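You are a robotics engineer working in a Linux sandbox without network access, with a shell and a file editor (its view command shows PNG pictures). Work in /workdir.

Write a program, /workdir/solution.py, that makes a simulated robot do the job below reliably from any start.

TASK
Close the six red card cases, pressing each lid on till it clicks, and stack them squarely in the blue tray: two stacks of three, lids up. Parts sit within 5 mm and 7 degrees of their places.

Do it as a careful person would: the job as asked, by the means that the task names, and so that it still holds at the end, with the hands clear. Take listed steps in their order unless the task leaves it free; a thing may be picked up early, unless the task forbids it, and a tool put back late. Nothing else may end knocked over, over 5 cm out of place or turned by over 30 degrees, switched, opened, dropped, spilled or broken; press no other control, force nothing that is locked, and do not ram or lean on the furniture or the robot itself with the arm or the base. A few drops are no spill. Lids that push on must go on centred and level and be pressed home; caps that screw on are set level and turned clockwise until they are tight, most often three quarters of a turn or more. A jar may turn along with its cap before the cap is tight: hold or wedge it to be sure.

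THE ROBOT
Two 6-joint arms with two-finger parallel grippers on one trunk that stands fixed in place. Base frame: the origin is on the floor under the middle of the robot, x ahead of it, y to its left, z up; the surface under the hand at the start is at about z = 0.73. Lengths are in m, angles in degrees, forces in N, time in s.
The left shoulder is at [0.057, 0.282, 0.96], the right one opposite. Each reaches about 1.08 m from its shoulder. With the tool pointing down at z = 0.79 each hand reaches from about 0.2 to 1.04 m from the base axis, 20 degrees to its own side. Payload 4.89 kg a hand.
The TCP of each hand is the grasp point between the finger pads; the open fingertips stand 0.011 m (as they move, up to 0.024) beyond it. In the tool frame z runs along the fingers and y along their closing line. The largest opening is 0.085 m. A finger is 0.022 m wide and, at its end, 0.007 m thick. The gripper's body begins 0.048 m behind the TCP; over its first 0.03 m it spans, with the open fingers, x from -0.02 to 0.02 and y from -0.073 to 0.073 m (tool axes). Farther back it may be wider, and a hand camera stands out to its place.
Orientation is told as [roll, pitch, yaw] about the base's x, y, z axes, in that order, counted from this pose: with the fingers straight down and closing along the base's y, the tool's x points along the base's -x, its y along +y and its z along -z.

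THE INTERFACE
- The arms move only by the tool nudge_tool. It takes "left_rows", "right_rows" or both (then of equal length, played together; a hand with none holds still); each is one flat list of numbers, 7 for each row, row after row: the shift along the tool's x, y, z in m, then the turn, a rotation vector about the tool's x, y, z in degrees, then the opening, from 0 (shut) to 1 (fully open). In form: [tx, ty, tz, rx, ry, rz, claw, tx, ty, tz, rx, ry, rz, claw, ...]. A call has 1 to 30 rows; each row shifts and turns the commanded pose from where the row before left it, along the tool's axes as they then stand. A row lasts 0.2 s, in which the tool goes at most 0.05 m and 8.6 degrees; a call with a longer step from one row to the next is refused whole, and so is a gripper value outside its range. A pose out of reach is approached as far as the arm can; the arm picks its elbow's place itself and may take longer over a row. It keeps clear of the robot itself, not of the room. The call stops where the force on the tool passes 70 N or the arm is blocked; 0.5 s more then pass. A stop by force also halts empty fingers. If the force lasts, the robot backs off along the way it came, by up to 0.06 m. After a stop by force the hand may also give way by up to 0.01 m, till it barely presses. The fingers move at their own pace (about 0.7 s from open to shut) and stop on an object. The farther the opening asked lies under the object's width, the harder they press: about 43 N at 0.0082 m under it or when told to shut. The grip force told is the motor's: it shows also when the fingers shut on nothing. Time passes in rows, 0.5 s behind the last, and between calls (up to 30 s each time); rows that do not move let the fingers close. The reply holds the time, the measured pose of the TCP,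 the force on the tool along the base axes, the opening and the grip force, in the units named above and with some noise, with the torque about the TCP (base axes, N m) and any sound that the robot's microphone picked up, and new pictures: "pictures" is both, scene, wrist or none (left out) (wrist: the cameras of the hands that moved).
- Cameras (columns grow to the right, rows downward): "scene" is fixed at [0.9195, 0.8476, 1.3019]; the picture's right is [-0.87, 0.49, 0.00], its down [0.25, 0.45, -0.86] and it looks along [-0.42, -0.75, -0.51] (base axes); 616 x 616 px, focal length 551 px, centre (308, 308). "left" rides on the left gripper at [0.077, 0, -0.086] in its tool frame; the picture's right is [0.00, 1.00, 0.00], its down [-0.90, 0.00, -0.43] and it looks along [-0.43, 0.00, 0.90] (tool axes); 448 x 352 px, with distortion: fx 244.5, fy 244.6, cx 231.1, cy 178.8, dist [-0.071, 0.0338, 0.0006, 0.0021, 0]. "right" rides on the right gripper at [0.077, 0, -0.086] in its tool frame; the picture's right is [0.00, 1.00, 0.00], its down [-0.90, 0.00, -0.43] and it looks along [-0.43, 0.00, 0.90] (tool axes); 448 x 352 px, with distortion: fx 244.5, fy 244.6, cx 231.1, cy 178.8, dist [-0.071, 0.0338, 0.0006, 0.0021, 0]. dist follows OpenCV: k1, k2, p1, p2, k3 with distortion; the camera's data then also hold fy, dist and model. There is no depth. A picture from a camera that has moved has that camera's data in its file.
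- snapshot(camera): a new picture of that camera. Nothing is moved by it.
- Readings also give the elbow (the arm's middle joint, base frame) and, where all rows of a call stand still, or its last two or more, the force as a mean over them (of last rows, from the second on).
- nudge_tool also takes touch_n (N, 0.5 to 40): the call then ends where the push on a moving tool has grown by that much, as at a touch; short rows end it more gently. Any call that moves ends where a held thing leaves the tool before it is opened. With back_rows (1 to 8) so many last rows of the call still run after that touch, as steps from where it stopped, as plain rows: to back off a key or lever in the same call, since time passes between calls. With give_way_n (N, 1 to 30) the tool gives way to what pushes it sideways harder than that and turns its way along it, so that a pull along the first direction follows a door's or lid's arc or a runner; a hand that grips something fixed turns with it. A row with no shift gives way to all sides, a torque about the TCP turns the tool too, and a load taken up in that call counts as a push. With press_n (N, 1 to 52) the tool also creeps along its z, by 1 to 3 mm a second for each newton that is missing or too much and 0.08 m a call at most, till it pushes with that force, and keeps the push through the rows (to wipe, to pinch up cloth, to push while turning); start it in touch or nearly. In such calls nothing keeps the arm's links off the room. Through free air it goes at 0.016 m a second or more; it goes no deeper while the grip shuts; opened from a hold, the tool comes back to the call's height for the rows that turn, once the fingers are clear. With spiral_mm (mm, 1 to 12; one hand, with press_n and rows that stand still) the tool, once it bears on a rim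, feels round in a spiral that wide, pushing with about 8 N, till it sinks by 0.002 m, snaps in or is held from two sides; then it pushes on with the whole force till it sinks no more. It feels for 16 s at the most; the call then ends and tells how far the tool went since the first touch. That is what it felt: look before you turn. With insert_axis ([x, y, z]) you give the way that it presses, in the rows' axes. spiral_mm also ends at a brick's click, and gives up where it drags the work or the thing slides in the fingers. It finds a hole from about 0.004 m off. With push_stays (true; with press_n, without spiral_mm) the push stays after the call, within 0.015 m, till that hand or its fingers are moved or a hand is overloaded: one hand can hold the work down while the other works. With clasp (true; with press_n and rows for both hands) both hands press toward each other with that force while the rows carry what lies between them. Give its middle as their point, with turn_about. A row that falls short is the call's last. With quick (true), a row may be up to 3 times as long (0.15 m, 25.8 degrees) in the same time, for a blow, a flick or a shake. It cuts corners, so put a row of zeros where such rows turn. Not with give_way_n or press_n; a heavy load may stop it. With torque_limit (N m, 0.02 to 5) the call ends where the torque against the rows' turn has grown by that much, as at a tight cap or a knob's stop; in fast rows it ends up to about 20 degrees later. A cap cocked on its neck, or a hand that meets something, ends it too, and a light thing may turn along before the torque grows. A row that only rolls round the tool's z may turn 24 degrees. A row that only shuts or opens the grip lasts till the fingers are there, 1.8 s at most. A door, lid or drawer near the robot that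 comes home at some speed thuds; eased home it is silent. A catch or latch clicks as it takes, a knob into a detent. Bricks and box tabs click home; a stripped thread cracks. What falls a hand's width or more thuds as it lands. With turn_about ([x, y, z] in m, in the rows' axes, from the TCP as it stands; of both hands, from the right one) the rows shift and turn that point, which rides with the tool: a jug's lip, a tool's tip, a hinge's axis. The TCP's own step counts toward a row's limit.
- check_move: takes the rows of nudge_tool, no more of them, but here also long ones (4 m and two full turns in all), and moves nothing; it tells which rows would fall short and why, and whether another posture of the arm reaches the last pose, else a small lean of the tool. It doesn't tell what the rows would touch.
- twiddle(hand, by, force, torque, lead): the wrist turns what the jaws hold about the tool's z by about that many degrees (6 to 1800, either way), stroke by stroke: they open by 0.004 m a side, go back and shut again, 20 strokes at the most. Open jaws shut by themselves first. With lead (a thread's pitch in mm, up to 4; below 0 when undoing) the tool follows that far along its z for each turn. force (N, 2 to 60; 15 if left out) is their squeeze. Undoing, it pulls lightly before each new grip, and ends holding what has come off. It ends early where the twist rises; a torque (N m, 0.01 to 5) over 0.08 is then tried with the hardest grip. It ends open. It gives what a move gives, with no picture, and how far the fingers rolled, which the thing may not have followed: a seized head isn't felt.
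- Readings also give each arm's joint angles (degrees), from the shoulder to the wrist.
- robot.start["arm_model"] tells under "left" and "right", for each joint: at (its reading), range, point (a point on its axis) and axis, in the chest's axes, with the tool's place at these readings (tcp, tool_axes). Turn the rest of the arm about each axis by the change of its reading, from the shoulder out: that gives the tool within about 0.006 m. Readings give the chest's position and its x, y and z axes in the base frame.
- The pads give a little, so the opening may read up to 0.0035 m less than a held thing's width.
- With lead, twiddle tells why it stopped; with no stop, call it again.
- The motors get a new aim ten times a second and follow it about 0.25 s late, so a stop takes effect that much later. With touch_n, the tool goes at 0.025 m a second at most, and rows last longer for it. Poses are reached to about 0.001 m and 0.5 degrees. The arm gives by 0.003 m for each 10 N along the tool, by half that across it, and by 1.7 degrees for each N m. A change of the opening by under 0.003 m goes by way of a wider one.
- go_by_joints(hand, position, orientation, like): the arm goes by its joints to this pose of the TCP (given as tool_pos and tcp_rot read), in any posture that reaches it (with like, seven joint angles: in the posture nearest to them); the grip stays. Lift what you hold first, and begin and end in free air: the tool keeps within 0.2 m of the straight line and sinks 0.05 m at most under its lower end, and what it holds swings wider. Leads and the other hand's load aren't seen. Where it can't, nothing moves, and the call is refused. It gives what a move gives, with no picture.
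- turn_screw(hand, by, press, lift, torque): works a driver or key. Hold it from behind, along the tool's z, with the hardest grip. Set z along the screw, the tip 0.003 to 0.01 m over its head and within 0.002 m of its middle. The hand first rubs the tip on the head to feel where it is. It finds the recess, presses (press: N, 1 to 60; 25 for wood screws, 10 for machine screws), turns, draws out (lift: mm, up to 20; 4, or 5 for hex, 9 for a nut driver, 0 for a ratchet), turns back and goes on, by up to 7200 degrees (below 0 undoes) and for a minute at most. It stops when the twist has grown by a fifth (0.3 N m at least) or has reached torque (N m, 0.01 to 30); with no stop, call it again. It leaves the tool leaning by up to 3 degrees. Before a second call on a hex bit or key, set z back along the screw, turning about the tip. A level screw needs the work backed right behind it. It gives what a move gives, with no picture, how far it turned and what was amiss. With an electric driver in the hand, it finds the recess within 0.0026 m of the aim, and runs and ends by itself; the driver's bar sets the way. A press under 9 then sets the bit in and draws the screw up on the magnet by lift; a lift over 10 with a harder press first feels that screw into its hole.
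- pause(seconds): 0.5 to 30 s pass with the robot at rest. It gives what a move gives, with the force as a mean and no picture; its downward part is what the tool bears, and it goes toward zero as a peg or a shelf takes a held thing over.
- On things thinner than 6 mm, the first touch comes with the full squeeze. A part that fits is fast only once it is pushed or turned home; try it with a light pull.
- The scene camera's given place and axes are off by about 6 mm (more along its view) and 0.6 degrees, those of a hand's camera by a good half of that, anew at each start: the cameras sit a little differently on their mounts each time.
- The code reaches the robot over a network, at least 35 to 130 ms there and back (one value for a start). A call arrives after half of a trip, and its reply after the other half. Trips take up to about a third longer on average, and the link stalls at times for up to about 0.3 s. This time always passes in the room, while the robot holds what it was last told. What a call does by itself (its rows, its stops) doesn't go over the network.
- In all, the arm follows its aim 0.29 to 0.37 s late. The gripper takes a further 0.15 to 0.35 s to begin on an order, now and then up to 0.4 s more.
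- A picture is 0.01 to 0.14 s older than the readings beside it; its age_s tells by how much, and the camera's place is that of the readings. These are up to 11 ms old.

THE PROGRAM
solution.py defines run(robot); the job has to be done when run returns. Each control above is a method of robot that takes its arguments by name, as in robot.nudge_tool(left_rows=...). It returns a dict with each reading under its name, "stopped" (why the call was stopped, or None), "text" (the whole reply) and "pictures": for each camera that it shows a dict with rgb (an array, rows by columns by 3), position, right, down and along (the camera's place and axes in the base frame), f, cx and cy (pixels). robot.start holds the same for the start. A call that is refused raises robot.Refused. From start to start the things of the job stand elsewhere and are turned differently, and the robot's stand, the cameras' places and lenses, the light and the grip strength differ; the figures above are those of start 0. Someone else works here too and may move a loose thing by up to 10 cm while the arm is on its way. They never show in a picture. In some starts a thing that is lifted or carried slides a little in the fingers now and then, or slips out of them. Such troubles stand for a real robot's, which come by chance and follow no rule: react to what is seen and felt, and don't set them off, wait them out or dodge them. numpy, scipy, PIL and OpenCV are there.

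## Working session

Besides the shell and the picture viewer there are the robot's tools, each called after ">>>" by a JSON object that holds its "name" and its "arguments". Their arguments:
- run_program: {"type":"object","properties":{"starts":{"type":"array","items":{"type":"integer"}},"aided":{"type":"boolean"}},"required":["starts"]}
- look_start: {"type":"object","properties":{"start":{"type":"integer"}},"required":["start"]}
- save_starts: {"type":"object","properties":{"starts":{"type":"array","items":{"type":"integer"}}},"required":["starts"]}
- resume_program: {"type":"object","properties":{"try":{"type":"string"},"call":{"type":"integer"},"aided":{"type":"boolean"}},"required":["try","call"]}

Start 0 reads:
time: 0.0
left_tool_pos: [0.577, 0.2732, 0.9875]
left_tcp_rot: [0.0, 0.0, 0.1]
left_force: [0.4, -0.3, -0.6]
left_wrist_torque: [0.01, -0.03, -0.03]
left_opening: 0.0852
left_gripper_force: 0.1
left_joint angles: [1.4, 8.0, 0.0, 104.7, 112.8, 90.0, 1.4]
left_elbow: [0.1219, 0.4119, 1.3832]
right_tool_pos: [0.6764, -0.3297, 1.0506]
right_tcp_rot: [0.0, 0.0, 0.0]
right_force: [0.9, -0.1, -0.2]
right_wrist_torque: [0.0, 0.02, 0.01]
right_opening: 0.0852
right_gripper_force: 0.1
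right_joint angles: [-4.1, 16.9, 0.0, 84.0, 100.9, 90.0, -4.1]
right_elbow: [0.188, -0.4197, 1.3702]
chest position: [-0.0, -0.0, 0.9601]
chest axes: [[1.0, 0.0004, 0.0], [-0.0004, 1.0, 0.0], [0.0, 0.0, 1.0]]
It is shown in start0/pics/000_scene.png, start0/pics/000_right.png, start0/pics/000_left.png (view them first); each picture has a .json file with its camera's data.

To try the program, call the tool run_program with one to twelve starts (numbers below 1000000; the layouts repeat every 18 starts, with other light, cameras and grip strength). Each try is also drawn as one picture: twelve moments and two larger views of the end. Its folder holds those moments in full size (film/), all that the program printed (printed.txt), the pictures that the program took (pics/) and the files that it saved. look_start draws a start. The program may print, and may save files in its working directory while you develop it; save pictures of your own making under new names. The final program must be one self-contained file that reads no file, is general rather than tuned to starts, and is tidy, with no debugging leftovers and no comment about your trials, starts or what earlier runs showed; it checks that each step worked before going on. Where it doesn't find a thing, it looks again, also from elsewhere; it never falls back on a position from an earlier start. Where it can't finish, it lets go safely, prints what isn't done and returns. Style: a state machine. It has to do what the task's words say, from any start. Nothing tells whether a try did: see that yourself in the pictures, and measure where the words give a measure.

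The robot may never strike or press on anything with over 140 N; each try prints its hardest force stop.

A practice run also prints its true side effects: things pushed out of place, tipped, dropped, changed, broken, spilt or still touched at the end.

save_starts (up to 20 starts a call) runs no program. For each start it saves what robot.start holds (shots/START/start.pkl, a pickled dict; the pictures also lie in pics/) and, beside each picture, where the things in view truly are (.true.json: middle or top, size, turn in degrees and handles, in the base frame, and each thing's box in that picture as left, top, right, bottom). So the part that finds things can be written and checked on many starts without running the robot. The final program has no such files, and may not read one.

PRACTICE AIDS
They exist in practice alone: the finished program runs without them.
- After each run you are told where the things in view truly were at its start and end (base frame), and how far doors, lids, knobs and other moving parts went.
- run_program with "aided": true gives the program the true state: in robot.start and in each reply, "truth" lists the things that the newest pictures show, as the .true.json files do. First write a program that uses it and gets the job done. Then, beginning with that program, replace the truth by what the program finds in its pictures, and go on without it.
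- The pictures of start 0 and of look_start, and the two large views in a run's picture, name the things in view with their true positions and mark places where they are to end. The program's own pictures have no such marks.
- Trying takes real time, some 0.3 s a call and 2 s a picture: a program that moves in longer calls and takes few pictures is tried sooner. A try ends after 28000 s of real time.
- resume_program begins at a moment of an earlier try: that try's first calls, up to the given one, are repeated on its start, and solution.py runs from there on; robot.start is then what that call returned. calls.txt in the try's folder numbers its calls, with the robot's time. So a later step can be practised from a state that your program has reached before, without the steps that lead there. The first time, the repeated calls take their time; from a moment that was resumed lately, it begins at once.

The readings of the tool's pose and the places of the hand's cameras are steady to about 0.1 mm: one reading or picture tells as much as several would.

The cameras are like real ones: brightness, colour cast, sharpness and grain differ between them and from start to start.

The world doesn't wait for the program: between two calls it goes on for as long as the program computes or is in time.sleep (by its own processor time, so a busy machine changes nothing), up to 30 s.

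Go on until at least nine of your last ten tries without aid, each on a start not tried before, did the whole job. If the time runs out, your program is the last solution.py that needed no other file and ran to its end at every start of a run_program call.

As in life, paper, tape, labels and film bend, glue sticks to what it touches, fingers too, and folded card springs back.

```bash
cd /workdir; ls -laR . | head -50; cat start0/pics/*.json; nproc; free -g; python3 -c "import cv2, scipy, numpy; print(cv2.__version__, scipy.__version__, numpy.__version__)"; python3 --version; pip list 2>/dev/null
```

```text
.:
total 16
drwxr-xr-x  4 agent agent 4096 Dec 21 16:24 .
drwxr-xr-x 22 root  root  4096 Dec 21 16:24 ..
drwxr-xr-x  2 agent agent 4096 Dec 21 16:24 pics
drwxr-xr-x  3 agent agent 4096 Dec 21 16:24 start0

./pics:
total 8
drwxr-xr-x 2 agent agent 4096 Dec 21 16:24 .
drwxr-xr-x 4 agent agent 4096 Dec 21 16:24 ..

./start0:
total 12
drwxr-xr-x 3 agent agent 4096 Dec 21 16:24 .
drwxr-xr-x 4 agent agent 4096 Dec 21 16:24 ..
drwxr-xr-x 2 agent agent 4096 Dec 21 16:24 pics

./start0/pics:
total 960
drwxr-xr-x 2 agent agent   4096 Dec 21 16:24 .
drwxr-xr-x 3 agent agent   4096 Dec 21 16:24 ..
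-rw-r--r-- 1 agent agent    274 Jan  1  1970 000_left.json
-rw-r--r-- 1 agent agent 205017 Jan  1  1970 000_left.png
-rw-r--r-- 1 agent agent    274 Jan  1  1970 000_right.json
-rw-r--r-- 1 agent agent 218998 Jan  1  1970 000_right.png
-rw-r--r-- 1 agent agent    197 Jan  1  1970 000_scene.json
-rw-r--r-- 1 agent agent 528471 Jan  1  1970 000_scene.png
{"position": [0.5004, 0.2733, 1.0744], "right": [-0.0004, 1.0, -0.0006], "down": [0.9025, 0.0006, 0.4305], "along": [0.4305, -0.0005, -0.9025], "f": 244.5, "cx": 231.1, "cy": 178.8, "fy": 244.6, "dist": [-0.071, 0.0338, 0.0006, 0.0021, 0], "model": "radial", "age_s": 0.047}{"position": [0.5991, -0.3289, 1.1364], "right": [-0.0002, 1.0, -0.0004], "down": [0.9027, 0.0004, 0.4302], "along": [0.4302, -0.0003, -0.9027], "f": 244.5, "cx": 231.1, "cy": 178.8, "fy": 244.6, "dist": [-0.071, 0.0338, 0.0006, 0.0021, 0], "model": "radial", "age_s": 0.04}{"position": [0.9195, 0.8476, 1.3019], "right": [-0.8738, 0.4862, 0.0], "down": [0.2482, 0.446, -0.8599], "along": [-0.4181, -0.7514, -0.5104], "f": 550.9, "cx": 308.0, "cy": 308.0, "age_s": 0.042}2
               total        used        free      shared  buff/cache   available
Mem:               3           0           3           0           0           3
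Swap:              0           0           0
4.12.0 1.16.1 2.3.5
Python 3.13.15
```

View /workdir/start0/pics/000_scene.png

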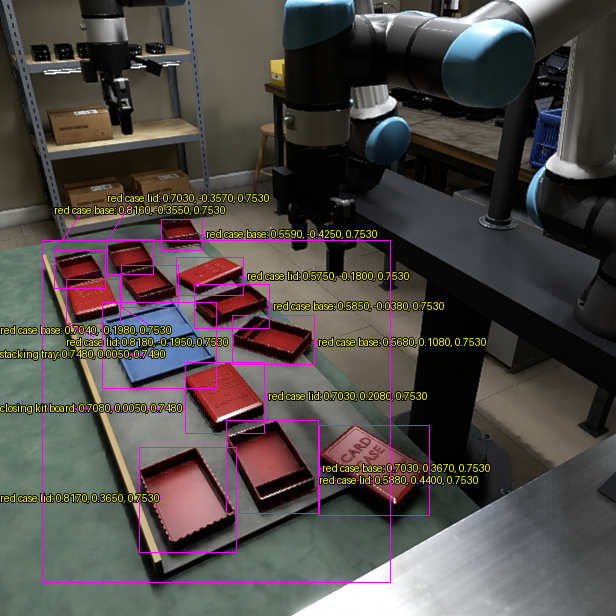

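View /workdir/start0/pics/000_left.png

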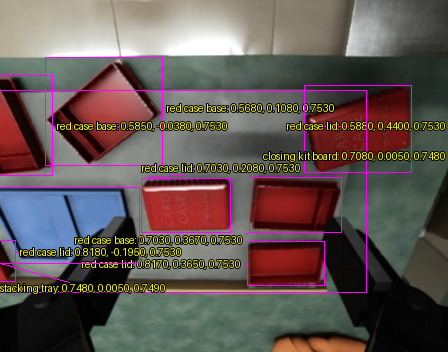

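View /workdir/start0/pics/000_right.png

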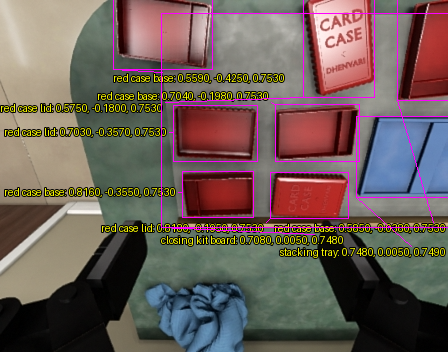

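>>> {"name": "save_starts", "arguments": {"starts": [0,1,2,3,4,5,6,7,8,9,10,11,12,13,14,15,16,17]}}

```text
shots/0: start.pkl, pics/000_scene.true.json, pics/000_right.true.json, pics/000_left.true.json
shots/1: start.pkl, pics/000_scene.true.json, pics/000_right.true.json, pics/000_left.true.json
shots/2: start.pkl, pics/000_scene.true.json, pics/000_right.true.json, pics/000_left.true.json
shots/3: start.pkl, pics/000_scene.true.json, pics/000_right.true.json, pics/000_left.true.json
shots/4: start.pkl, pics/000_scene.true.json, pics/000_right.true.json, pics/000_left.true.json
shots/5: start.pkl, pics/000_scene.true.json, pics/000_right.true.json, pics/000_left.true.json
shots/6: start.pkl, pics/000_scene.true.json, pics/000_right.true.json, pics/000_left.true.json
shots/7: start.pkl, pics/000_scene.true.json, pics/000_right.true.json, pics/000_left.true.json
shots/8: start.pkl, pics/000_scene.true.json, pics/000_right.true.json, pics/000_left.true.json
shots/9: start.pkl, pics/000_scene.true.json, pics/000_right.true.json, pics/000_left.true.json
shots/10: start.pkl, pics/000_scene.true.json, pics/000_right.true.json, pics/000_left.true.json
shots/11: start.pkl, pics/000_scene.true.json, pics/000_right.true.json, pics/000_left.true.json
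shots/12: start.pkl, pics/000_scene.true.json, pics/000_right.true.json, pics/000_left.true.json
shots/13: start.pkl, pics/000_scene.true.json, pics/000_right.true.json, pics/000_left.true.json
shots/14: start.pkl, pics/000_scene.true.json, pics/000_right.true.json, pics/000_left.true.json
shots/15: start.pkl, pics/000_scene.true.json, pics/000_right.true.json, pics/000_left.true.json
shots/16: start.pkl, pics/000_scene.true.json, pics/000_right.true.json, pics/000_left.true.json
shots/17: start.pkl, pics/000_scene.true.json, pics/000_right.true.json, pics/000_left.true.json
```

```bash
cd /workdir; ls -R shots/0; cat shots/0/pics/000_scene.true.json; echo; python3 -c "
import pickle
d=pickle.load(open('shots/0/start.pkl','rb'))
for k,v in d.items():
    if k=='pictures':
        for c,p in v.items():
            print(c,{a:(b if a!='rgb' else b.shape) for a,b in p.items()})
    else: print(k,repr(v))
"
```

```text
shots/0:
pics
start.pkl

shots/0/pics:
000_left.json
000_left.png
000_left.true.json
000_right.json
000_right.png
000_right.true.json
000_scene.json
000_scene.png
000_scene.true.json
{"time_s": 0.0, "things": [{"name": "red case base", "centre": [0.568, 0.108, 0.753], "size": [0.125, 0.08, 0.022], "yaw": -57.0, "tilt": 0, "foot_top_z": [0.742, 0.764], "box": [232, 315, 314, 364]}, {"name": "red case base", "centre": [0.703, 0.367, 0.753], "size": [0.125, 0.08, 0.022], "yaw": 87.0, "tilt": 0, "foot_top_z": [0.742, 0.764], "box": [226, 420, 318, 513]}, {"name": "red case base", "centre": [0.585, -0.038, 0.753], "size": [0.125, 0.08, 0.022], "yaw": 6.0, "tilt": 0, "foot_top_z": [0.742, 0.764], "box": [194, 284, 269, 328]}, {"name": "red case base", "centre": [0.559, -0.425, 0.753], "size": [0.125, 0.08, 0.022], "yaw": 82.0, "tilt": 0, "foot_top_z": [0.742, 0.764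], "box": [161, 219, 202, 250]}, {"name": "red case base", "centre": [0.704, -0.198, 0.753], "size": [0.125, 0.08, 0.022], "yaw": 94.0, "tilt": 0, "foot_top_z": [0.742, 0.764], "box": [121, 265, 178, 307]}, {"name": "red case base", "centre": [0.816, -0.355, 0.753], "size": [0.125, 0.08, 0.022], "yaw": -88.0, "tilt": 0, "foot_top_z": [0.742, 0.764], "box": [54, 250, 105, 288]}, {"name": "red case lid", "centre": [0.588, 0.44, 0.753], "size": [0.125, 0.08, 0.022], "yaw": 108.0, "tilt": 0, "foot_top_z": [0.742, 0.764], "box": [319, 425, 429, 515]}, {"name": "red case lid", "centre": [0.703, 0.208, 0.753], "size": [0.125, 0.08, 0.022], "yaw": 92.0, "tilt": 0, "foot_top_z": [0.742, 0.764], "box": [185, 362, 264, 433]}, {"name": "red case lid", "centre": [0.817, 0.365, 0.753], "size": [0.125, 0.08, 0.022], "yaw": -88.0, "tilt": 180, "foot_top_z": [0.742, 0.764], "box": [139, 447, 236, 552]}, {"name": "red case lid", "centre": [0.575, -0.18, 0.753], "size": [0.125, 0.08, 0.022], "yaw": 16.0, "tilt": 0, "foot_top_z": [0.742, 0.764], "box": [176, 257, 243, 295]}, {"name": "red case lid", "centre": [0.703, -0.357, 0.753], "size": [0.125, 0.08, 0.022], "yaw": -93.0, "tilt": 180, "foot_top_z": [0.742, 0.764], "box": [107, 239, 153, 274]}, {"name": "red case lid", "centre": [0.818, -0.195, 0.753], "size": [0.125, 0.08, 0.022], "yaw": 88.0, "tilt": 0, "foot_top_z": [0.742, 0.764], "box": [66, 279, 120, 323]}, {"name": "closing kit board", "centre": [0.708, 0.005, 0.748], "size": [0.88, 0.34, 0.036], "yaw": -90.0, "tilt": 0, "foot_top_z": [0.73, 0.766], "box": [42, 240, 390, 582]}, {"name": "stacking tray", "centre": [0.748, 0.005, 0.749], "size": [0.212, 0.141, 0.014], "yaw": -90.0, "tilt": 0, "foot_top_z": [0.742, 0.756], "box": [102, 302, 216, 388]}]}
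stopped None
text 'time: 0.0\nleft_tool_pos: [0.577, 0.2732, 0.9875]\nleft_tcp_rot: [0.0, 0.0, 0.1]\nleft_force: [0.4, -0.3, -0.6]\nleft_wrist_torque: [0.01, -0.03, -0.03]\nleft_opening: 0.0852\nleft_gripper_force: 0.1\nleft_joint angles: [1.4, 8.0, 0.0, 104.7, 112.8, 90.0, 1.4]\nleft_elbow: [0.1219, 0.4119, 1.3832]\nright_tool_pos: [0.6764, -0.3297, 1.0506]\nright_tcp_rot: [0.0, 0.0, 0.0]\nright_force: [0.9, -0.1, -0.2]\nright_wrist_torque: [0.0, 0.02, 0.01]\nright_opening: 0.0852\nright_gripper_force: 0.1\nright_joint angles: [-4.1, 16.9, 0.0, 84.0, 100.9, 90.0, -4.1]\nright_elbow: [0.188, -0.4197, 1.3702]\nchest position: [-0.0, -0.0, 0.9601]\nchest axes: [[1.0, 0.0004, 0.0], [-0.0004, 1.0, 0.0], [0.0, 0.0, 1.0]]'
time 0.0
left_tool_pos [0.577, 0.2732, 0.9875]
left_tcp_rot [0.0, 0.0, 0.1]
left_force [0.4, -0.3, -0.6]
left_wrist_torque [0.01, -0.03, -0.03]
left_opening 0.0852
left_gripper_force 0.1
left_joint angles [1.4, 8.0, 0.0, 104.7, 112.8, 90.0, 1.4]
left_elbow [0.1219, 0.4119, 1.3832]
right_tool_pos [0.6764, -0.3297, 1.0506]
right_tcp_rot [0.0, 0.0, 0.0]
right_force [0.9, -0.1, -0.2]
right_wrist_torque [0.0, 0.02, 0.01]
right_opening 0.0852
right_gripper_force 0.1
right_joint angles [-4.1, 16.9, 0.0, 84.0, 100.9, 90.0, -4.1]
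right_elbow [0.188, -0.4197, 1.3702]
chest position [-0.0, -0.0, 0.9601]
chest axes [[1.0, 0.0004, 0.0], [-0.0004, 1.0, 0.0], [0.0, 0.0, 1.0]]
scene {'position': array([0.9195, 0.8476, 1.3019]), 'right': array([-0.8738,  0.4862,  0.    ]), 'down': array([ 0.2482,  0.446 , -0.8599]), 'along': array([-0.4181, -0.7514, -0.5104]), 'f': 550.9, 'cx': 308.0, 'cy': 308.0, 'age_s': 0.042, 'rgb': (616, 616, 3)}
right {'position': array([ 0.5991, -0.3289,  1.1364]), 'right': array([-2.e-04,  1.e+00, -4.e-04]), 'down': array([9.027e-01, 4.000e-04, 4.302e-01]), 'along': array([ 4.302e-01, -3.000e-04, -9.027e-01]), 'f': 244.5, 'cx': 231.1, 'cy': 178.8, 'fy': 244.6, 'dist': array([-0.071 ,  0.0338,  0.0006,  0.0021,  0.    ]), 'model': 'radial', 'age_s': 0.04, 'rgb': (352, 448, 3)}
left {'position': array([0.5004, 0.2733, 1.0744]), 'right': array([-4.e-04,  1.e+00, -6.e-04]), 'down': array([9.025e-01, 6.000e-04, 4.305e-01]), 'along': array([ 4.305e-01, -5.000e-04, -9.025e-01]), 'f': 244.5, 'cx': 231.1, 'cy': 178.8, 'fy': 244.6, 'dist': array([-0.071 ,  0.0338,  0.0006,  0.0021,  0.    ]), 'model': 'radial', 'age_s': 0.047, 'rgb': (352, 448, 3)}
arm_model {'left': {'at': [1.41, 8.0, 0.0, 104.74, 112.77, 89.98, 1.44], 'range': [[-170.0, 170.0], [-95.0, 112.0], [0.0, 0.0], [2.0, 164.0], [-66.0, 273.0], [-170.0, 170.0], [-175.0, 175.0]], 'point': [[0.06, 0.42, 0.0], [0.0566, 0.282, 0.0], [0.0566, 0.282, 0.0], [0.119, 0.4115, 0.4209], [0.4804, 0.4027, 0.2693], [0.4773, 0.2757, 0.2693], [0.5773, 0.2732, 0.1693]], 'axis': [[0.0, 0.0, -1.0], [0.0245, 0.9997, 0.0], [0.0, 0.0, 0.0], [0.0245, 0.9997, 0.0], [-0.0245, -0.9997, 0.0], [0.9997, -0.0245, 0.0004], [-0.0004, 0.0003, 1.0]], 'slides': [False, False, False, False, False, False, False], 'tcp': [0.5773, 0.2732, 0.0273], 'tool_axes': [[-1.0, -0.0006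, -0.0004], [-0.0006, 1.0, -0.0003], [0.0004, -0.0003, -1.0]]}, 'right': {'at': [-4.12, 16.87, 0.0, 84.02, 100.89, 90.01, -4.14], 'range': [[-170.0, 170.0], [-95.0, 112.0], [0.0, 0.0], [2.0, 164.0], [-66.0, 273.0], [-170.0, 170.0], [-175.0, 175.0]], 'point': [[0.06, -0.42, 0.0], [0.0699, -0.2824, 0.0], [0.0699, -0.2824, 0.0], [0.1835, -0.4219, 0.4067], [0.5675, -0.4495, 0.3326], [0.5766, -0.3229, 0.3326], [0.6763, -0.3301, 0.2326]], 'axis': [[0.0, 0.0, 1.0], [0.0718, 0.9974, 0.0], [0.0, 0.0, 0.0], [0.0718, 0.9974, 0.0], [-0.0718, -0.9974, 0.0], [-0.9974, 0.0718, 0.0], [0.0, -0.0002, -1.0]], 'slides': [False, False, False, False, False, False, False], 'tcp': [0.6763, -0.3301, 0.0906], 'tool_axes': [[-1.0, -0.0004, 0.0], [-0.0004, 1.0, -0.0002], [0.0, -0.0002, -1.0]]}}
```

```bash
cd /workdir; python3 -c "
import json,pickle
for s in range(18):
    d=json.load(open(f'shots/{s}/pics/000_scene.true.json'))
    st=pickle.load(open(f'shots/{s}/start.pkl','rb'))
    print('START',s,st['left_tool_pos'],st['right_tool_pos'],st['chest position'],st['chest axes'][0],st['pictures']['scene']['position'])
    for t in d['things']:
        print('   ',t['name'][-10:],t['centre'],t['size'],t['yaw'],t['tilt'],t['foot_top_z'], {k:v for k,v in t.items() if k not in ('name','centre','size','yaw','tilt','foot_top_z','box')})
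" > all.txt; head -150 all.txt
python3 -c "
from PIL import Image
W=Image.new('RGB',(616*3,616*2))
for g in range(3):
  for i in range(6):
    W.paste(Image.open(f'shots/{g*6+i}/pics/000_scene.png'),(616*(i%3),616*(i//3)))
  W.save(f'm{g}.png')
"
```

```text
START 0 [0.577, 0.2732, 0.9875] [0.6764, -0.3297, 1.0506] [-0.0, -0.0, 0.9601] [1.0, 0.0004, 0.0] [0.9195 0.8476 1.3019]
     case base [0.568, 0.108, 0.753] [0.125, 0.08, 0.022] -57.0 0 [0.742, 0.764] {}
     case base [0.703, 0.367, 0.753] [0.125, 0.08, 0.022] 87.0 0 [0.742, 0.764] {}
     case base [0.585, -0.038, 0.753] [0.125, 0.08, 0.022] 6.0 0 [0.742, 0.764] {}
     case base [0.559, -0.425, 0.753] [0.125, 0.08, 0.022] 82.0 0 [0.742, 0.764] {}
     case base [0.704, -0.198, 0.753] [0.125, 0.08, 0.022] 94.0 0 [0.742, 0.764] {}
     case base [0.816, -0.355, 0.753] [0.125, 0.08, 0.022] -88.0 0 [0.742, 0.764] {}
    d case lid [0.588, 0.44, 0.753] [0.125, 0.08, 0.022] 108.0 0 [0.742, 0.764] {}
    d case lid [0.703, 0.208, 0.753] [0.125, 0.08, 0.022] 92.0 0 [0.742, 0.764] {}
    d case lid [0.817, 0.365, 0.753] [0.125, 0.08, 0.022] -88.0 180 [0.742, 0.764] {}
    d case lid [0.575, -0.18, 0.753] [0.125, 0.08, 0.022] 16.0 0 [0.742, 0.764] {}
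    d case lid [0.703, -0.357, 0.753] [0.125, 0.08, 0.022] -93.0 180 [0.742, 0.764] {}
    d case lid [0.818, -0.195, 0.753] [0.125, 0.08, 0.022] 88.0 0 [0.742, 0.764] {}
     kit board [0.708, 0.005, 0.748] [0.88, 0.34, 0.036] -90.0 0 [0.73, 0.766] {}
    cking tray [0.748, 0.005, 0.749] [0.212, 0.141, 0.014] -90.0 0 [0.742, 0.756] {}
START 1 [0.5877, 0.4186, 1.0028] [0.5541, -0.0849, 1.0507] [-0.0, -0.0001, 0.96] [1.0, 0.0, 0.0] [ 0.1707 -0.7942  1.3241]
     case base [0.532, 0.156, 0.753] [0.125, 0.08, 0.022] 132.0 0 [0.742, 0.764] {}
     case base [0.653, 0.467, 0.753] [0.125, 0.08, 0.022] 87.0 0 [0.742, 0.764] {}
     case base [0.766, 0.305, 0.753] [0.125, 0.08, 0.022] -92.0 0 [0.742, 0.764] {}
     case base [0.537, -0.194, 0.753] [0.125, 0.08, 0.022] 109.0 0 [0.742, 0.764] {}
     case base [0.654, -0.098, 0.753] [0.125, 0.08, 0.022] 94.0 0 [0.742, 0.764] {}
     case base [0.779, -0.344, 0.752] [0.125, 0.08, 0.022] -84.0 9 [0.73, 0.774] {}
    d case lid [0.508, 0.456, 0.753] [0.125, 0.08, 0.022] 79.0 0 [0.742, 0.764] {}
    d case lid [0.653, 0.308, 0.753] [0.125, 0.08, 0.022] 92.0 0 [0.742, 0.764] {}
    d case lid [0.767, 0.465, 0.753] [0.125, 0.08, 0.022] -88.0 180 [0.742, 0.764] {}
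    d case lid [0.52, -0.012, 0.753] [0.125, 0.08, 0.022] -61.0 0 [0.742, 0.764] {}
    d case lid [0.653, -0.257, 0.753] [0.125, 0.08, 0.022] -93.0 180 [0.742, 0.764] {}
    d case lid [0.768, -0.095, 0.753] [0.125, 0.08, 0.022] 88.0 0 [0.742, 0.764] {}
     kit board [0.658, 0.105, 0.748] [0.88, 0.34, 0.036] -90.0 0 [0.73, 0.766] {}
    cking tray [0.698, 0.105, 0.749] [0.212, 0.141, 0.014] -90.0 0 [0.742, 0.756] {}
START 2 [0.6712, 0.203, 1.0017] [0.5407, -0.2803, 1.0725] [0.0, 0.0001, 0.9601] [1.0, 0.0, 0.0] [ 0.2431 -0.8326  1.1029]
     case base [0.636, 0.01, 0.753] [0.125, 0.08, 0.022] -30.0 0 [0.742, 0.764] {}
     case base [0.753, 0.417, 0.753] [0.125, 0.08, 0.022] 87.0 0 [0.742, 0.764] {}
     case base [0.866, 0.255, 0.753] [0.125, 0.08, 0.022] -92.0 0 [0.742, 0.764] {}
     case base [0.62, -0.389, 0.753] [0.125, 0.08, 0.022] -78.0 10 [0.73, 0.775] {}
     case base [0.754, -0.148, 0.753] [0.125, 0.08, 0.022] 94.0 0 [0.742, 0.764] {}
     case base [0.866, -0.305, 0.753] [0.125, 0.08, 0.022] -88.0 0 [0.742, 0.764] {}
    d case lid [0.604, 0.492, 0.75] [0.125, 0.08, 0.022] -86.0 7 [0.73, 0.769] {}
    d case lid [0.713, 0.261, 0.753] [0.125, 0.08, 0.022] -142.0 0 [0.742, 0.764] {}
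    d case lid [0.867, 0.415, 0.753] [0.125, 0.08, 0.022] -88.0 180 [0.742, 0.764] {}
    d case lid [0.632, -0.203, 0.753] [0.125, 0.08, 0.022] 77.0 0 [0.742, 0.764] {}
    d case lid [0.753, -0.307, 0.753] [0.125, 0.08, 0.022] -93.0 180 [0.742, 0.764] {}
    d case lid [0.868, -0.145, 0.753] [0.125, 0.08, 0.022] 88.0 0 [0.742, 0.764] {}
     kit board [0.758, 0.055, 0.748] [0.88, 0.34, 0.036] -90.0 0 [0.73, 0.766] {}
    cking tray [0.798, 0.055, 0.749] [0.212, 0.141, 0.014] -90.0 0 [0.742, 0.756] {}
START 3 [0.608, 0.377, 0.9948] [0.5497, -0.1106, 1.0475] [-0.0001, 0.0, 0.9601] [1.0, 0.0, 0.0] [ 0.1803 -1.5221  1.2957]
     case base [0.541, 0.31, 0.753] [0.125, 0.08, 0.022] -87.0 0 [0.742, 0.764] {}
     case base [0.653, 0.467, 0.753] [0.125, 0.08, 0.022] 87.0 0 [0.742, 0.764] {}
     case base [0.766, 0.305, 0.753] [0.125, 0.08, 0.022] -92.0 0 [0.742, 0.764] {}
     case base [0.54, -0.257, 0.753] [0.125, 0.08, 0.022] -93.0 0 [0.742, 0.764] {}
     case base [0.542, 0.114, 0.753] [0.125, 0.08, 0.022] 169.0 0 [0.742, 0.764] {}
     case base [0.766, -0.255, 0.753] [0.125, 0.08, 0.022] -88.0 0 [0.742, 0.764] {}
    d case lid [0.536, 0.554, 0.752] [0.125, 0.08, 0.022] -67.0 9 [0.73, 0.774] {}
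    d case lid [0.653, 0.308, 0.753] [0.125, 0.08, 0.022] 92.0 0 [0.742, 0.764] {}
    d case lid [0.767, 0.465, 0.753] [0.125, 0.08, 0.022] -88.0 180 [0.742, 0.764] {}
    d case lid [0.539, -0.098, 0.753] [0.125, 0.08, 0.022] -88.0 0 [0.742, 0.764] {}
    d case lid [0.653, -0.257, 0.753] [0.125, 0.08, 0.022] -93.0 180 [0.742, 0.764] {}
    d case lid [0.768, -0.095, 0.753] [0.125, 0.08, 0.022] 88.0 0 [0.742, 0.764] {}
    cking tray [0.698, 0.105, 0.749] [0.212, 0.141, 0.014] -90.0 0 [0.742, 0.756] {}
     kit board [0.658, 0.105, 0.748] [0.88, 0.34, 0.036] -90.0 0 [0.73, 0.766] {}
START 4 [0.5339, 0.1706, 1.0768] [0.5072, -0.2389, 1.0846] [0.0001, -0.0001, 0.9601] [1.0, 0.0, 0.0] [ 0.5819 -0.8495  1.2789]
     case base [0.573, 0.033, 0.753] [0.125, 0.08, 0.022] -50.0 0 [0.742, 0.764] {}
     case base [0.703, 0.417, 0.753] [0.125, 0.08, 0.022] 87.0 0 [0.742, 0.764] {}
     case base [0.816, 0.255, 0.753] [0.125, 0.08, 0.022] -92.0 0 [0.742, 0.764] {}
     case base [0.59, -0.307, 0.753] [0.125, 0.08, 0.022] -93.0 0 [0.742, 0.764] {}
     case base [0.704, -0.148, 0.753] [0.125, 0.08, 0.022] 94.0 0 [0.742, 0.764] {}
     case base [0.816, -0.305, 0.753] [0.125, 0.08, 0.022] -88.0 0 [0.742, 0.764] {}
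    d case lid [0.574, 0.333, 0.753] [0.125, 0.08, 0.022] 160.0 0 [0.742, 0.764] {}
    d case lid [0.703, 0.258, 0.753] [0.125, 0.08, 0.022] 92.0 0 [0.742, 0.764] {}
    d case lid [0.817, 0.415, 0.753] [0.125, 0.08, 0.022] -88.0 180 [0.742, 0.764] {}
    d case lid [0.569, -0.147, 0.753] [0.125, 0.08, 0.022] -53.0 0 [0.742, 0.764] {}
    d case lid [0.703, -0.307, 0.753] [0.125, 0.08, 0.022] -93.0 180 [0.742, 0.764] {}
    d case lid [0.818, -0.145, 0.753] [0.125, 0.08, 0.022] 88.0 0 [0.742, 0.764] {}
     kit board [0.708, 0.055, 0.748] [0.88, 0.34, 0.036] -90.0 0 [0.73, 0.766] {}
    cking tray [0.748, 0.055, 0.749] [0.212, 0.141, 0.014] -90.0 0 [0.742, 0.756] {}
START 5 [0.6899, 0.3551, 1.0648] [0.5832, -0.2391, 1.0092] [0.0001, -0.0002, 0.96] [1.0, 0.0, 0.0] [ 0.1861 -0.8144  1.0735]
     case base [0.681, 0.197, 0.753] [0.125, 0.08, 0.022] 90.0 0 [0.742, 0.764] {}
     case base [0.813, 0.396, 0.753] [0.125, 0.08, 0.022] 85.0 0 [0.742, 0.764] {}
     case base [0.832, 0.206, 0.753] [0.125, 0.08, 0.022] 161.0 0 [0.742, 0.764] {}
     case base [0.664, -0.333, 0.753] [0.125, 0.08, 0.022] -175.0 0 [0.742, 0.764] {}
     case base [0.804, -0.198, 0.753] [0.125, 0.08, 0.022] 94.0 0 [0.742, 0.764] {}
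     case base [0.916, -0.355, 0.753] [0.125, 0.08, 0.022] -88.0 0 [0.742, 0.764] {}
    d case lid [0.686, 0.449, 0.752] [0.125, 0.08, 0.022] -113.0 9 [0.73, 0.775] {}
    d case lid [0.674, 0.018, 0.753] [0.125, 0.08, 0.022] 135.0 0 [0.742, 0.764] {}
    d case lid [0.917, 0.365, 0.753] [0.125, 0.08, 0.022] -88.0 180 [0.742, 0.764] {}
    d case lid [0.666, -0.134, 0.753] [0.125, 0.08, 0.022] -8.0 0 [0.742, 0.764] {}
    d case lid [0.803, -0.357, 0.753] [0.125, 0.08, 0.022] -93.0 180 [0.742, 0.764] {}
    d case lid [0.918, -0.195, 0.753] [0.125, 0.08, 0.022] 88.0 0 [0.742, 0.764] {}
     kit board [0.808, 0.005, 0.748] [0.88, 0.34, 0.036] -90.0 0 [0.73, 0.766] {}
    cking tray [0.848, 0.005, 0.749] [0.212, 0.141, 0.014] -90.0 0 [0.742, 0.756] {}
START 6 [0.5666, 0.2547, 1.0519] [0.5481, -0.117, 1.0644] [-0.0001, -0.0002, 0.9598] [1.0, 0.0, 0.0] [0.8471 0.9399 1.1942]
     case base [0.722, 0.219, 0.753] [0.125, 0.08, 0.022] -108.0 0 [0.742, 0.764] {}
     case base [0.853, 0.417, 0.753] [0.125, 0.08, 0.022] 87.0 0 [0.742, 0.764] {}
     case base [0.966, 0.255, 0.753] [0.125, 0.08, 0.022] -92.0 0 [0.742, 0.764] {}
     case base [0.729, -0.367, 0.753] [0.125, 0.08, 0.022] 67.0 0 [0.742, 0.764] {}
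     case base [0.742, -0.159, 0.753] [0.125, 0.08, 0.022] 179.0 0 [0.742, 0.764] {}
     case base [0.966, -0.305, 0.753] [0.125, 0.08, 0.022] -88.0 0 [0.742, 0.764] {}
    d case lid [0.738, 0.417, 0.753] [0.125, 0.08, 0.022] -92.0 0 [0.742, 0.764] {}
    d case lid [0.853, 0.258, 0.753] [0.125, 0.08, 0.022] 92.0 0 [0.742, 0.764] {}
    d case lid [0.967, 0.415, 0.753] [0.125, 0.08, 0.022] -88.0 180 [0.742, 0.764] {}
    d case lid [0.767, 0.05, 0.753] [0.125, 0.08, 0.022] -98.0 0 [0.742, 0.764] {}
    d case lid [0.853, -0.307, 0.753] [0.125, 0.08, 0.022] -93.0 180 [0.742, 0.764] {}
    d case lid [0.968, -0.145, 0.753] [0.125, 0.08, 0.022] 88.0 0 [0.742, 0.764] {}
START 7 [0.714, 0.3308, 0.9821] [0.6126, -0.2457, 1.083] [-0.0, -0.0001, 0.96] [1.0, 0.0, 0.0] [ 0.1081 -0.818   1.0892]
     case base [0.599, -0.006, 0.753] [0.125, 0.08, 0.022] -1.0 0 [0.742, 0.764] {}
     case base [0.699, 0.421, 0.753] [0.125, 0.08, 0.022] 66.0 0 [0.742, 0.764] {}
     case base [0.816, 0.205, 0.753] [0.125, 0.08, 0.022] -92.0 0 [0.742, 0.764] {}
     case base [0.577, -0.328, 0.753] [0.125, 0.08, 0.022] 9.0 0 [0.742, 0.764] {}
     case base [0.704, -0.198, 0.753] [0.125, 0.08, 0.022] 94.0 0 [0.742, 0.764] {}
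     case base [0.816, -0.355, 0.753] [0.125, 0.08, 0.022] -88.0 0 [0.742, 0.764] {}
    d case lid [0.574, 0.373, 0.753] [0.125, 0.08, 0.022] -83.0 0 [0.742, 0.764] {}
    d case lid [0.703, 0.208, 0.753] [0.125, 0.08, 0.022] 92.0 0 [0.742, 0.764] {}
    d case lid [0.817, 0.365, 0.753] [0.125, 0.08, 0.022] -88.0 180 [0.742, 0.764] {}
    d case lid [0.594, -0.125, 0.753] [0.125, 0.08, 0.022] 93.0 0 [0.742, 0.764] {}
    d case lid [0.703, -0.357, 0.753] [0.125, 0.08, 0.022] -93.0 180 [0.742, 0.764] {}
    d case lid [0.818, -0.195, 0.753] [0.125, 0.08, 0.022] 88.0 0 [0.742, 0.764] {}
    cking tray [0.748, 0.005, 0.749] [0.212, 0.141, 0.014] -90.0 0 [0.742, 0.756] {}
     kit board [0.708, 0.005, 0.748] [0.88, 0.34, 0.036] -90.0 0 [0.73, 0.766] {}
START 8 [0.6791, 0.4346, 0.9952] [0.5512, -0.1011, 0.9869] [-0.0001, 0.0001, 0.9599] [1.0, -0.0002, 0.0] [1.6259 0.3218 1.1448]
     case base [0.749, 0.22, 0.753] [0.125, 0.08, 0.022] 23.0 0 [0.742, 0.764] {}
     case base [1.004, 0.293, 0.753] [0.125, 0.08, 0.022] 42.0 0 [0.742, 0.764] {}
     case base [0.969, 0.098, 0.753] [0.125, 0.08, 0.022] -137.0 0 [0.742, 0.764] {}
     case base [0.342, -0.189, 0.752] [0.125, 0.08, 0.022] -150.0 9 [0.73, 0.775] {}
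     case base [0.59, -0.097, 0.753] [0.125, 0.08, 0.022] 124.0 0 [0.742, 0.764] {}
     case base [0.573, -0.298, 0.753] [0.125, 0.08, 0.022] -133.0 0 [0.742, 0.764] {}
    d case lid [0.951, 0.431, 0.75] [0.125, 0.08, 0.022] -163.0 9 [0.73, 0.77] {}
    d case lid [0.892, 0.18, 0.753] [0.125, 0.08, 0.022] 47.0 0 [0.742, 0.764] {}
    d case lid [1.083, 0.21, 0.753] [0.125, 0.08, 0.022] -133.0 180 [0.742, 0.764] {}
    d case lid [0.552, 0.052, 0.753] [0.125, 0.08, 0.022] -141.0 0 [0.742, 0.764] {}
    d case lid [0.492, -0.219, 0.753] [0.125, 0.08, 0.022] -138.0 180 [0.742, 0.764] {}
    d case lid [0.688, -0.186, 0.753] [0.125, 0.08, 0.022] 43.0 0 [0.742, 0.764] {}
    cking tray [0.78, 0.005, 0.749] [0.212, 0.141, 0.014] -135.0 0 [0.742, 0.756] {}
     kit board [0.752, 0.033, 0.748] [0.88, 0.34, 0.036] -135.0 0 [0.73, 0.766] {}
START 9 [0.6069, 0.2365, 1.0145] [0.5428, -0.2443, 0.9979] [-0.0001, 0.0001, 0.9603] [1.0, 0.0, 0.0] [0.7716 0.901  1.1491]
     case base [0.641, 0.21, 0.753] [0.125, 0.08, 0.022] -87.0 0 [0.742, 0.764] {}
     case base [0.753, 0.367, 0.753] [0.125, 0.08, 0.022] 87.0 0 [0.742, 0.764] {}
     case base [0.866, 0.205, 0.753] [0.125, 0.08, 0.022] -92.0 0 [0.742, 0.764] {}
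     case base [0.613, -0.403, 0.753] [0.125, 0.08, 0.022] -1.0 0 [0.742, 0.764] {}
     case base [0.754, -0.198, 0.753] [0.125, 0.08, 0.022] 94.0 0 [0.742, 0.764] {}
     case base [0.869, -0.298, 0.753] [0.125, 0.08, 0.022] -97.0 0 [0.742, 0.764] {}
    d case lid [0.638, 0.367, 0.753] [0.125, 0.08, 0.022] -92.0 0 [0.742, 0.764] {}
    d case lid [0.753, 0.208, 0.753] [0.125, 0.08, 0.022] 92.0 0 [0.742, 0.764] {}
    d case lid [0.867, 0.365, 0.753] [0.125, 0.08, 0.022] -88.0 180 [0.742, 0.764] {}
    d case lid [0.639, -0.198, 0.753] [0.125, 0.08, 0.022] -88.0 0 [0.742, 0.764] {}
    d case lid [0.753, -0.357, 0.753] [0.125, 0.08, 0.022] -93.0 180 [0.742, 0.764] {}
    d case lid [0.642, 0.045, 0.753] [0.125, 0.08, 0.022] 157.0 0 [0.742, 0.764] {}
     kit board [0.758, 0.005, 0.748] [0.88, 0.34, 0.036] -90.0 0 [0.73, 0.766] {}
    cking tray [0.798, 0.005, 0.749] [0.212, 0.141, 0.014] -90.0 0 [0.742, 0.756] {}
START 10 [0.5658, 0.2626, 1.0654] [0.6689, -0.2744, 1.0704] [-0.0002, -0.0001, 0.9599] [1.0, 0.0, 0.0] [ 0.0121 -0.7342  1.1067]
     case base [0.625, 0.243, 0.753] [0.125, 0.08, 0.022] 99.0 0 [0.742, 0.764] {}
```

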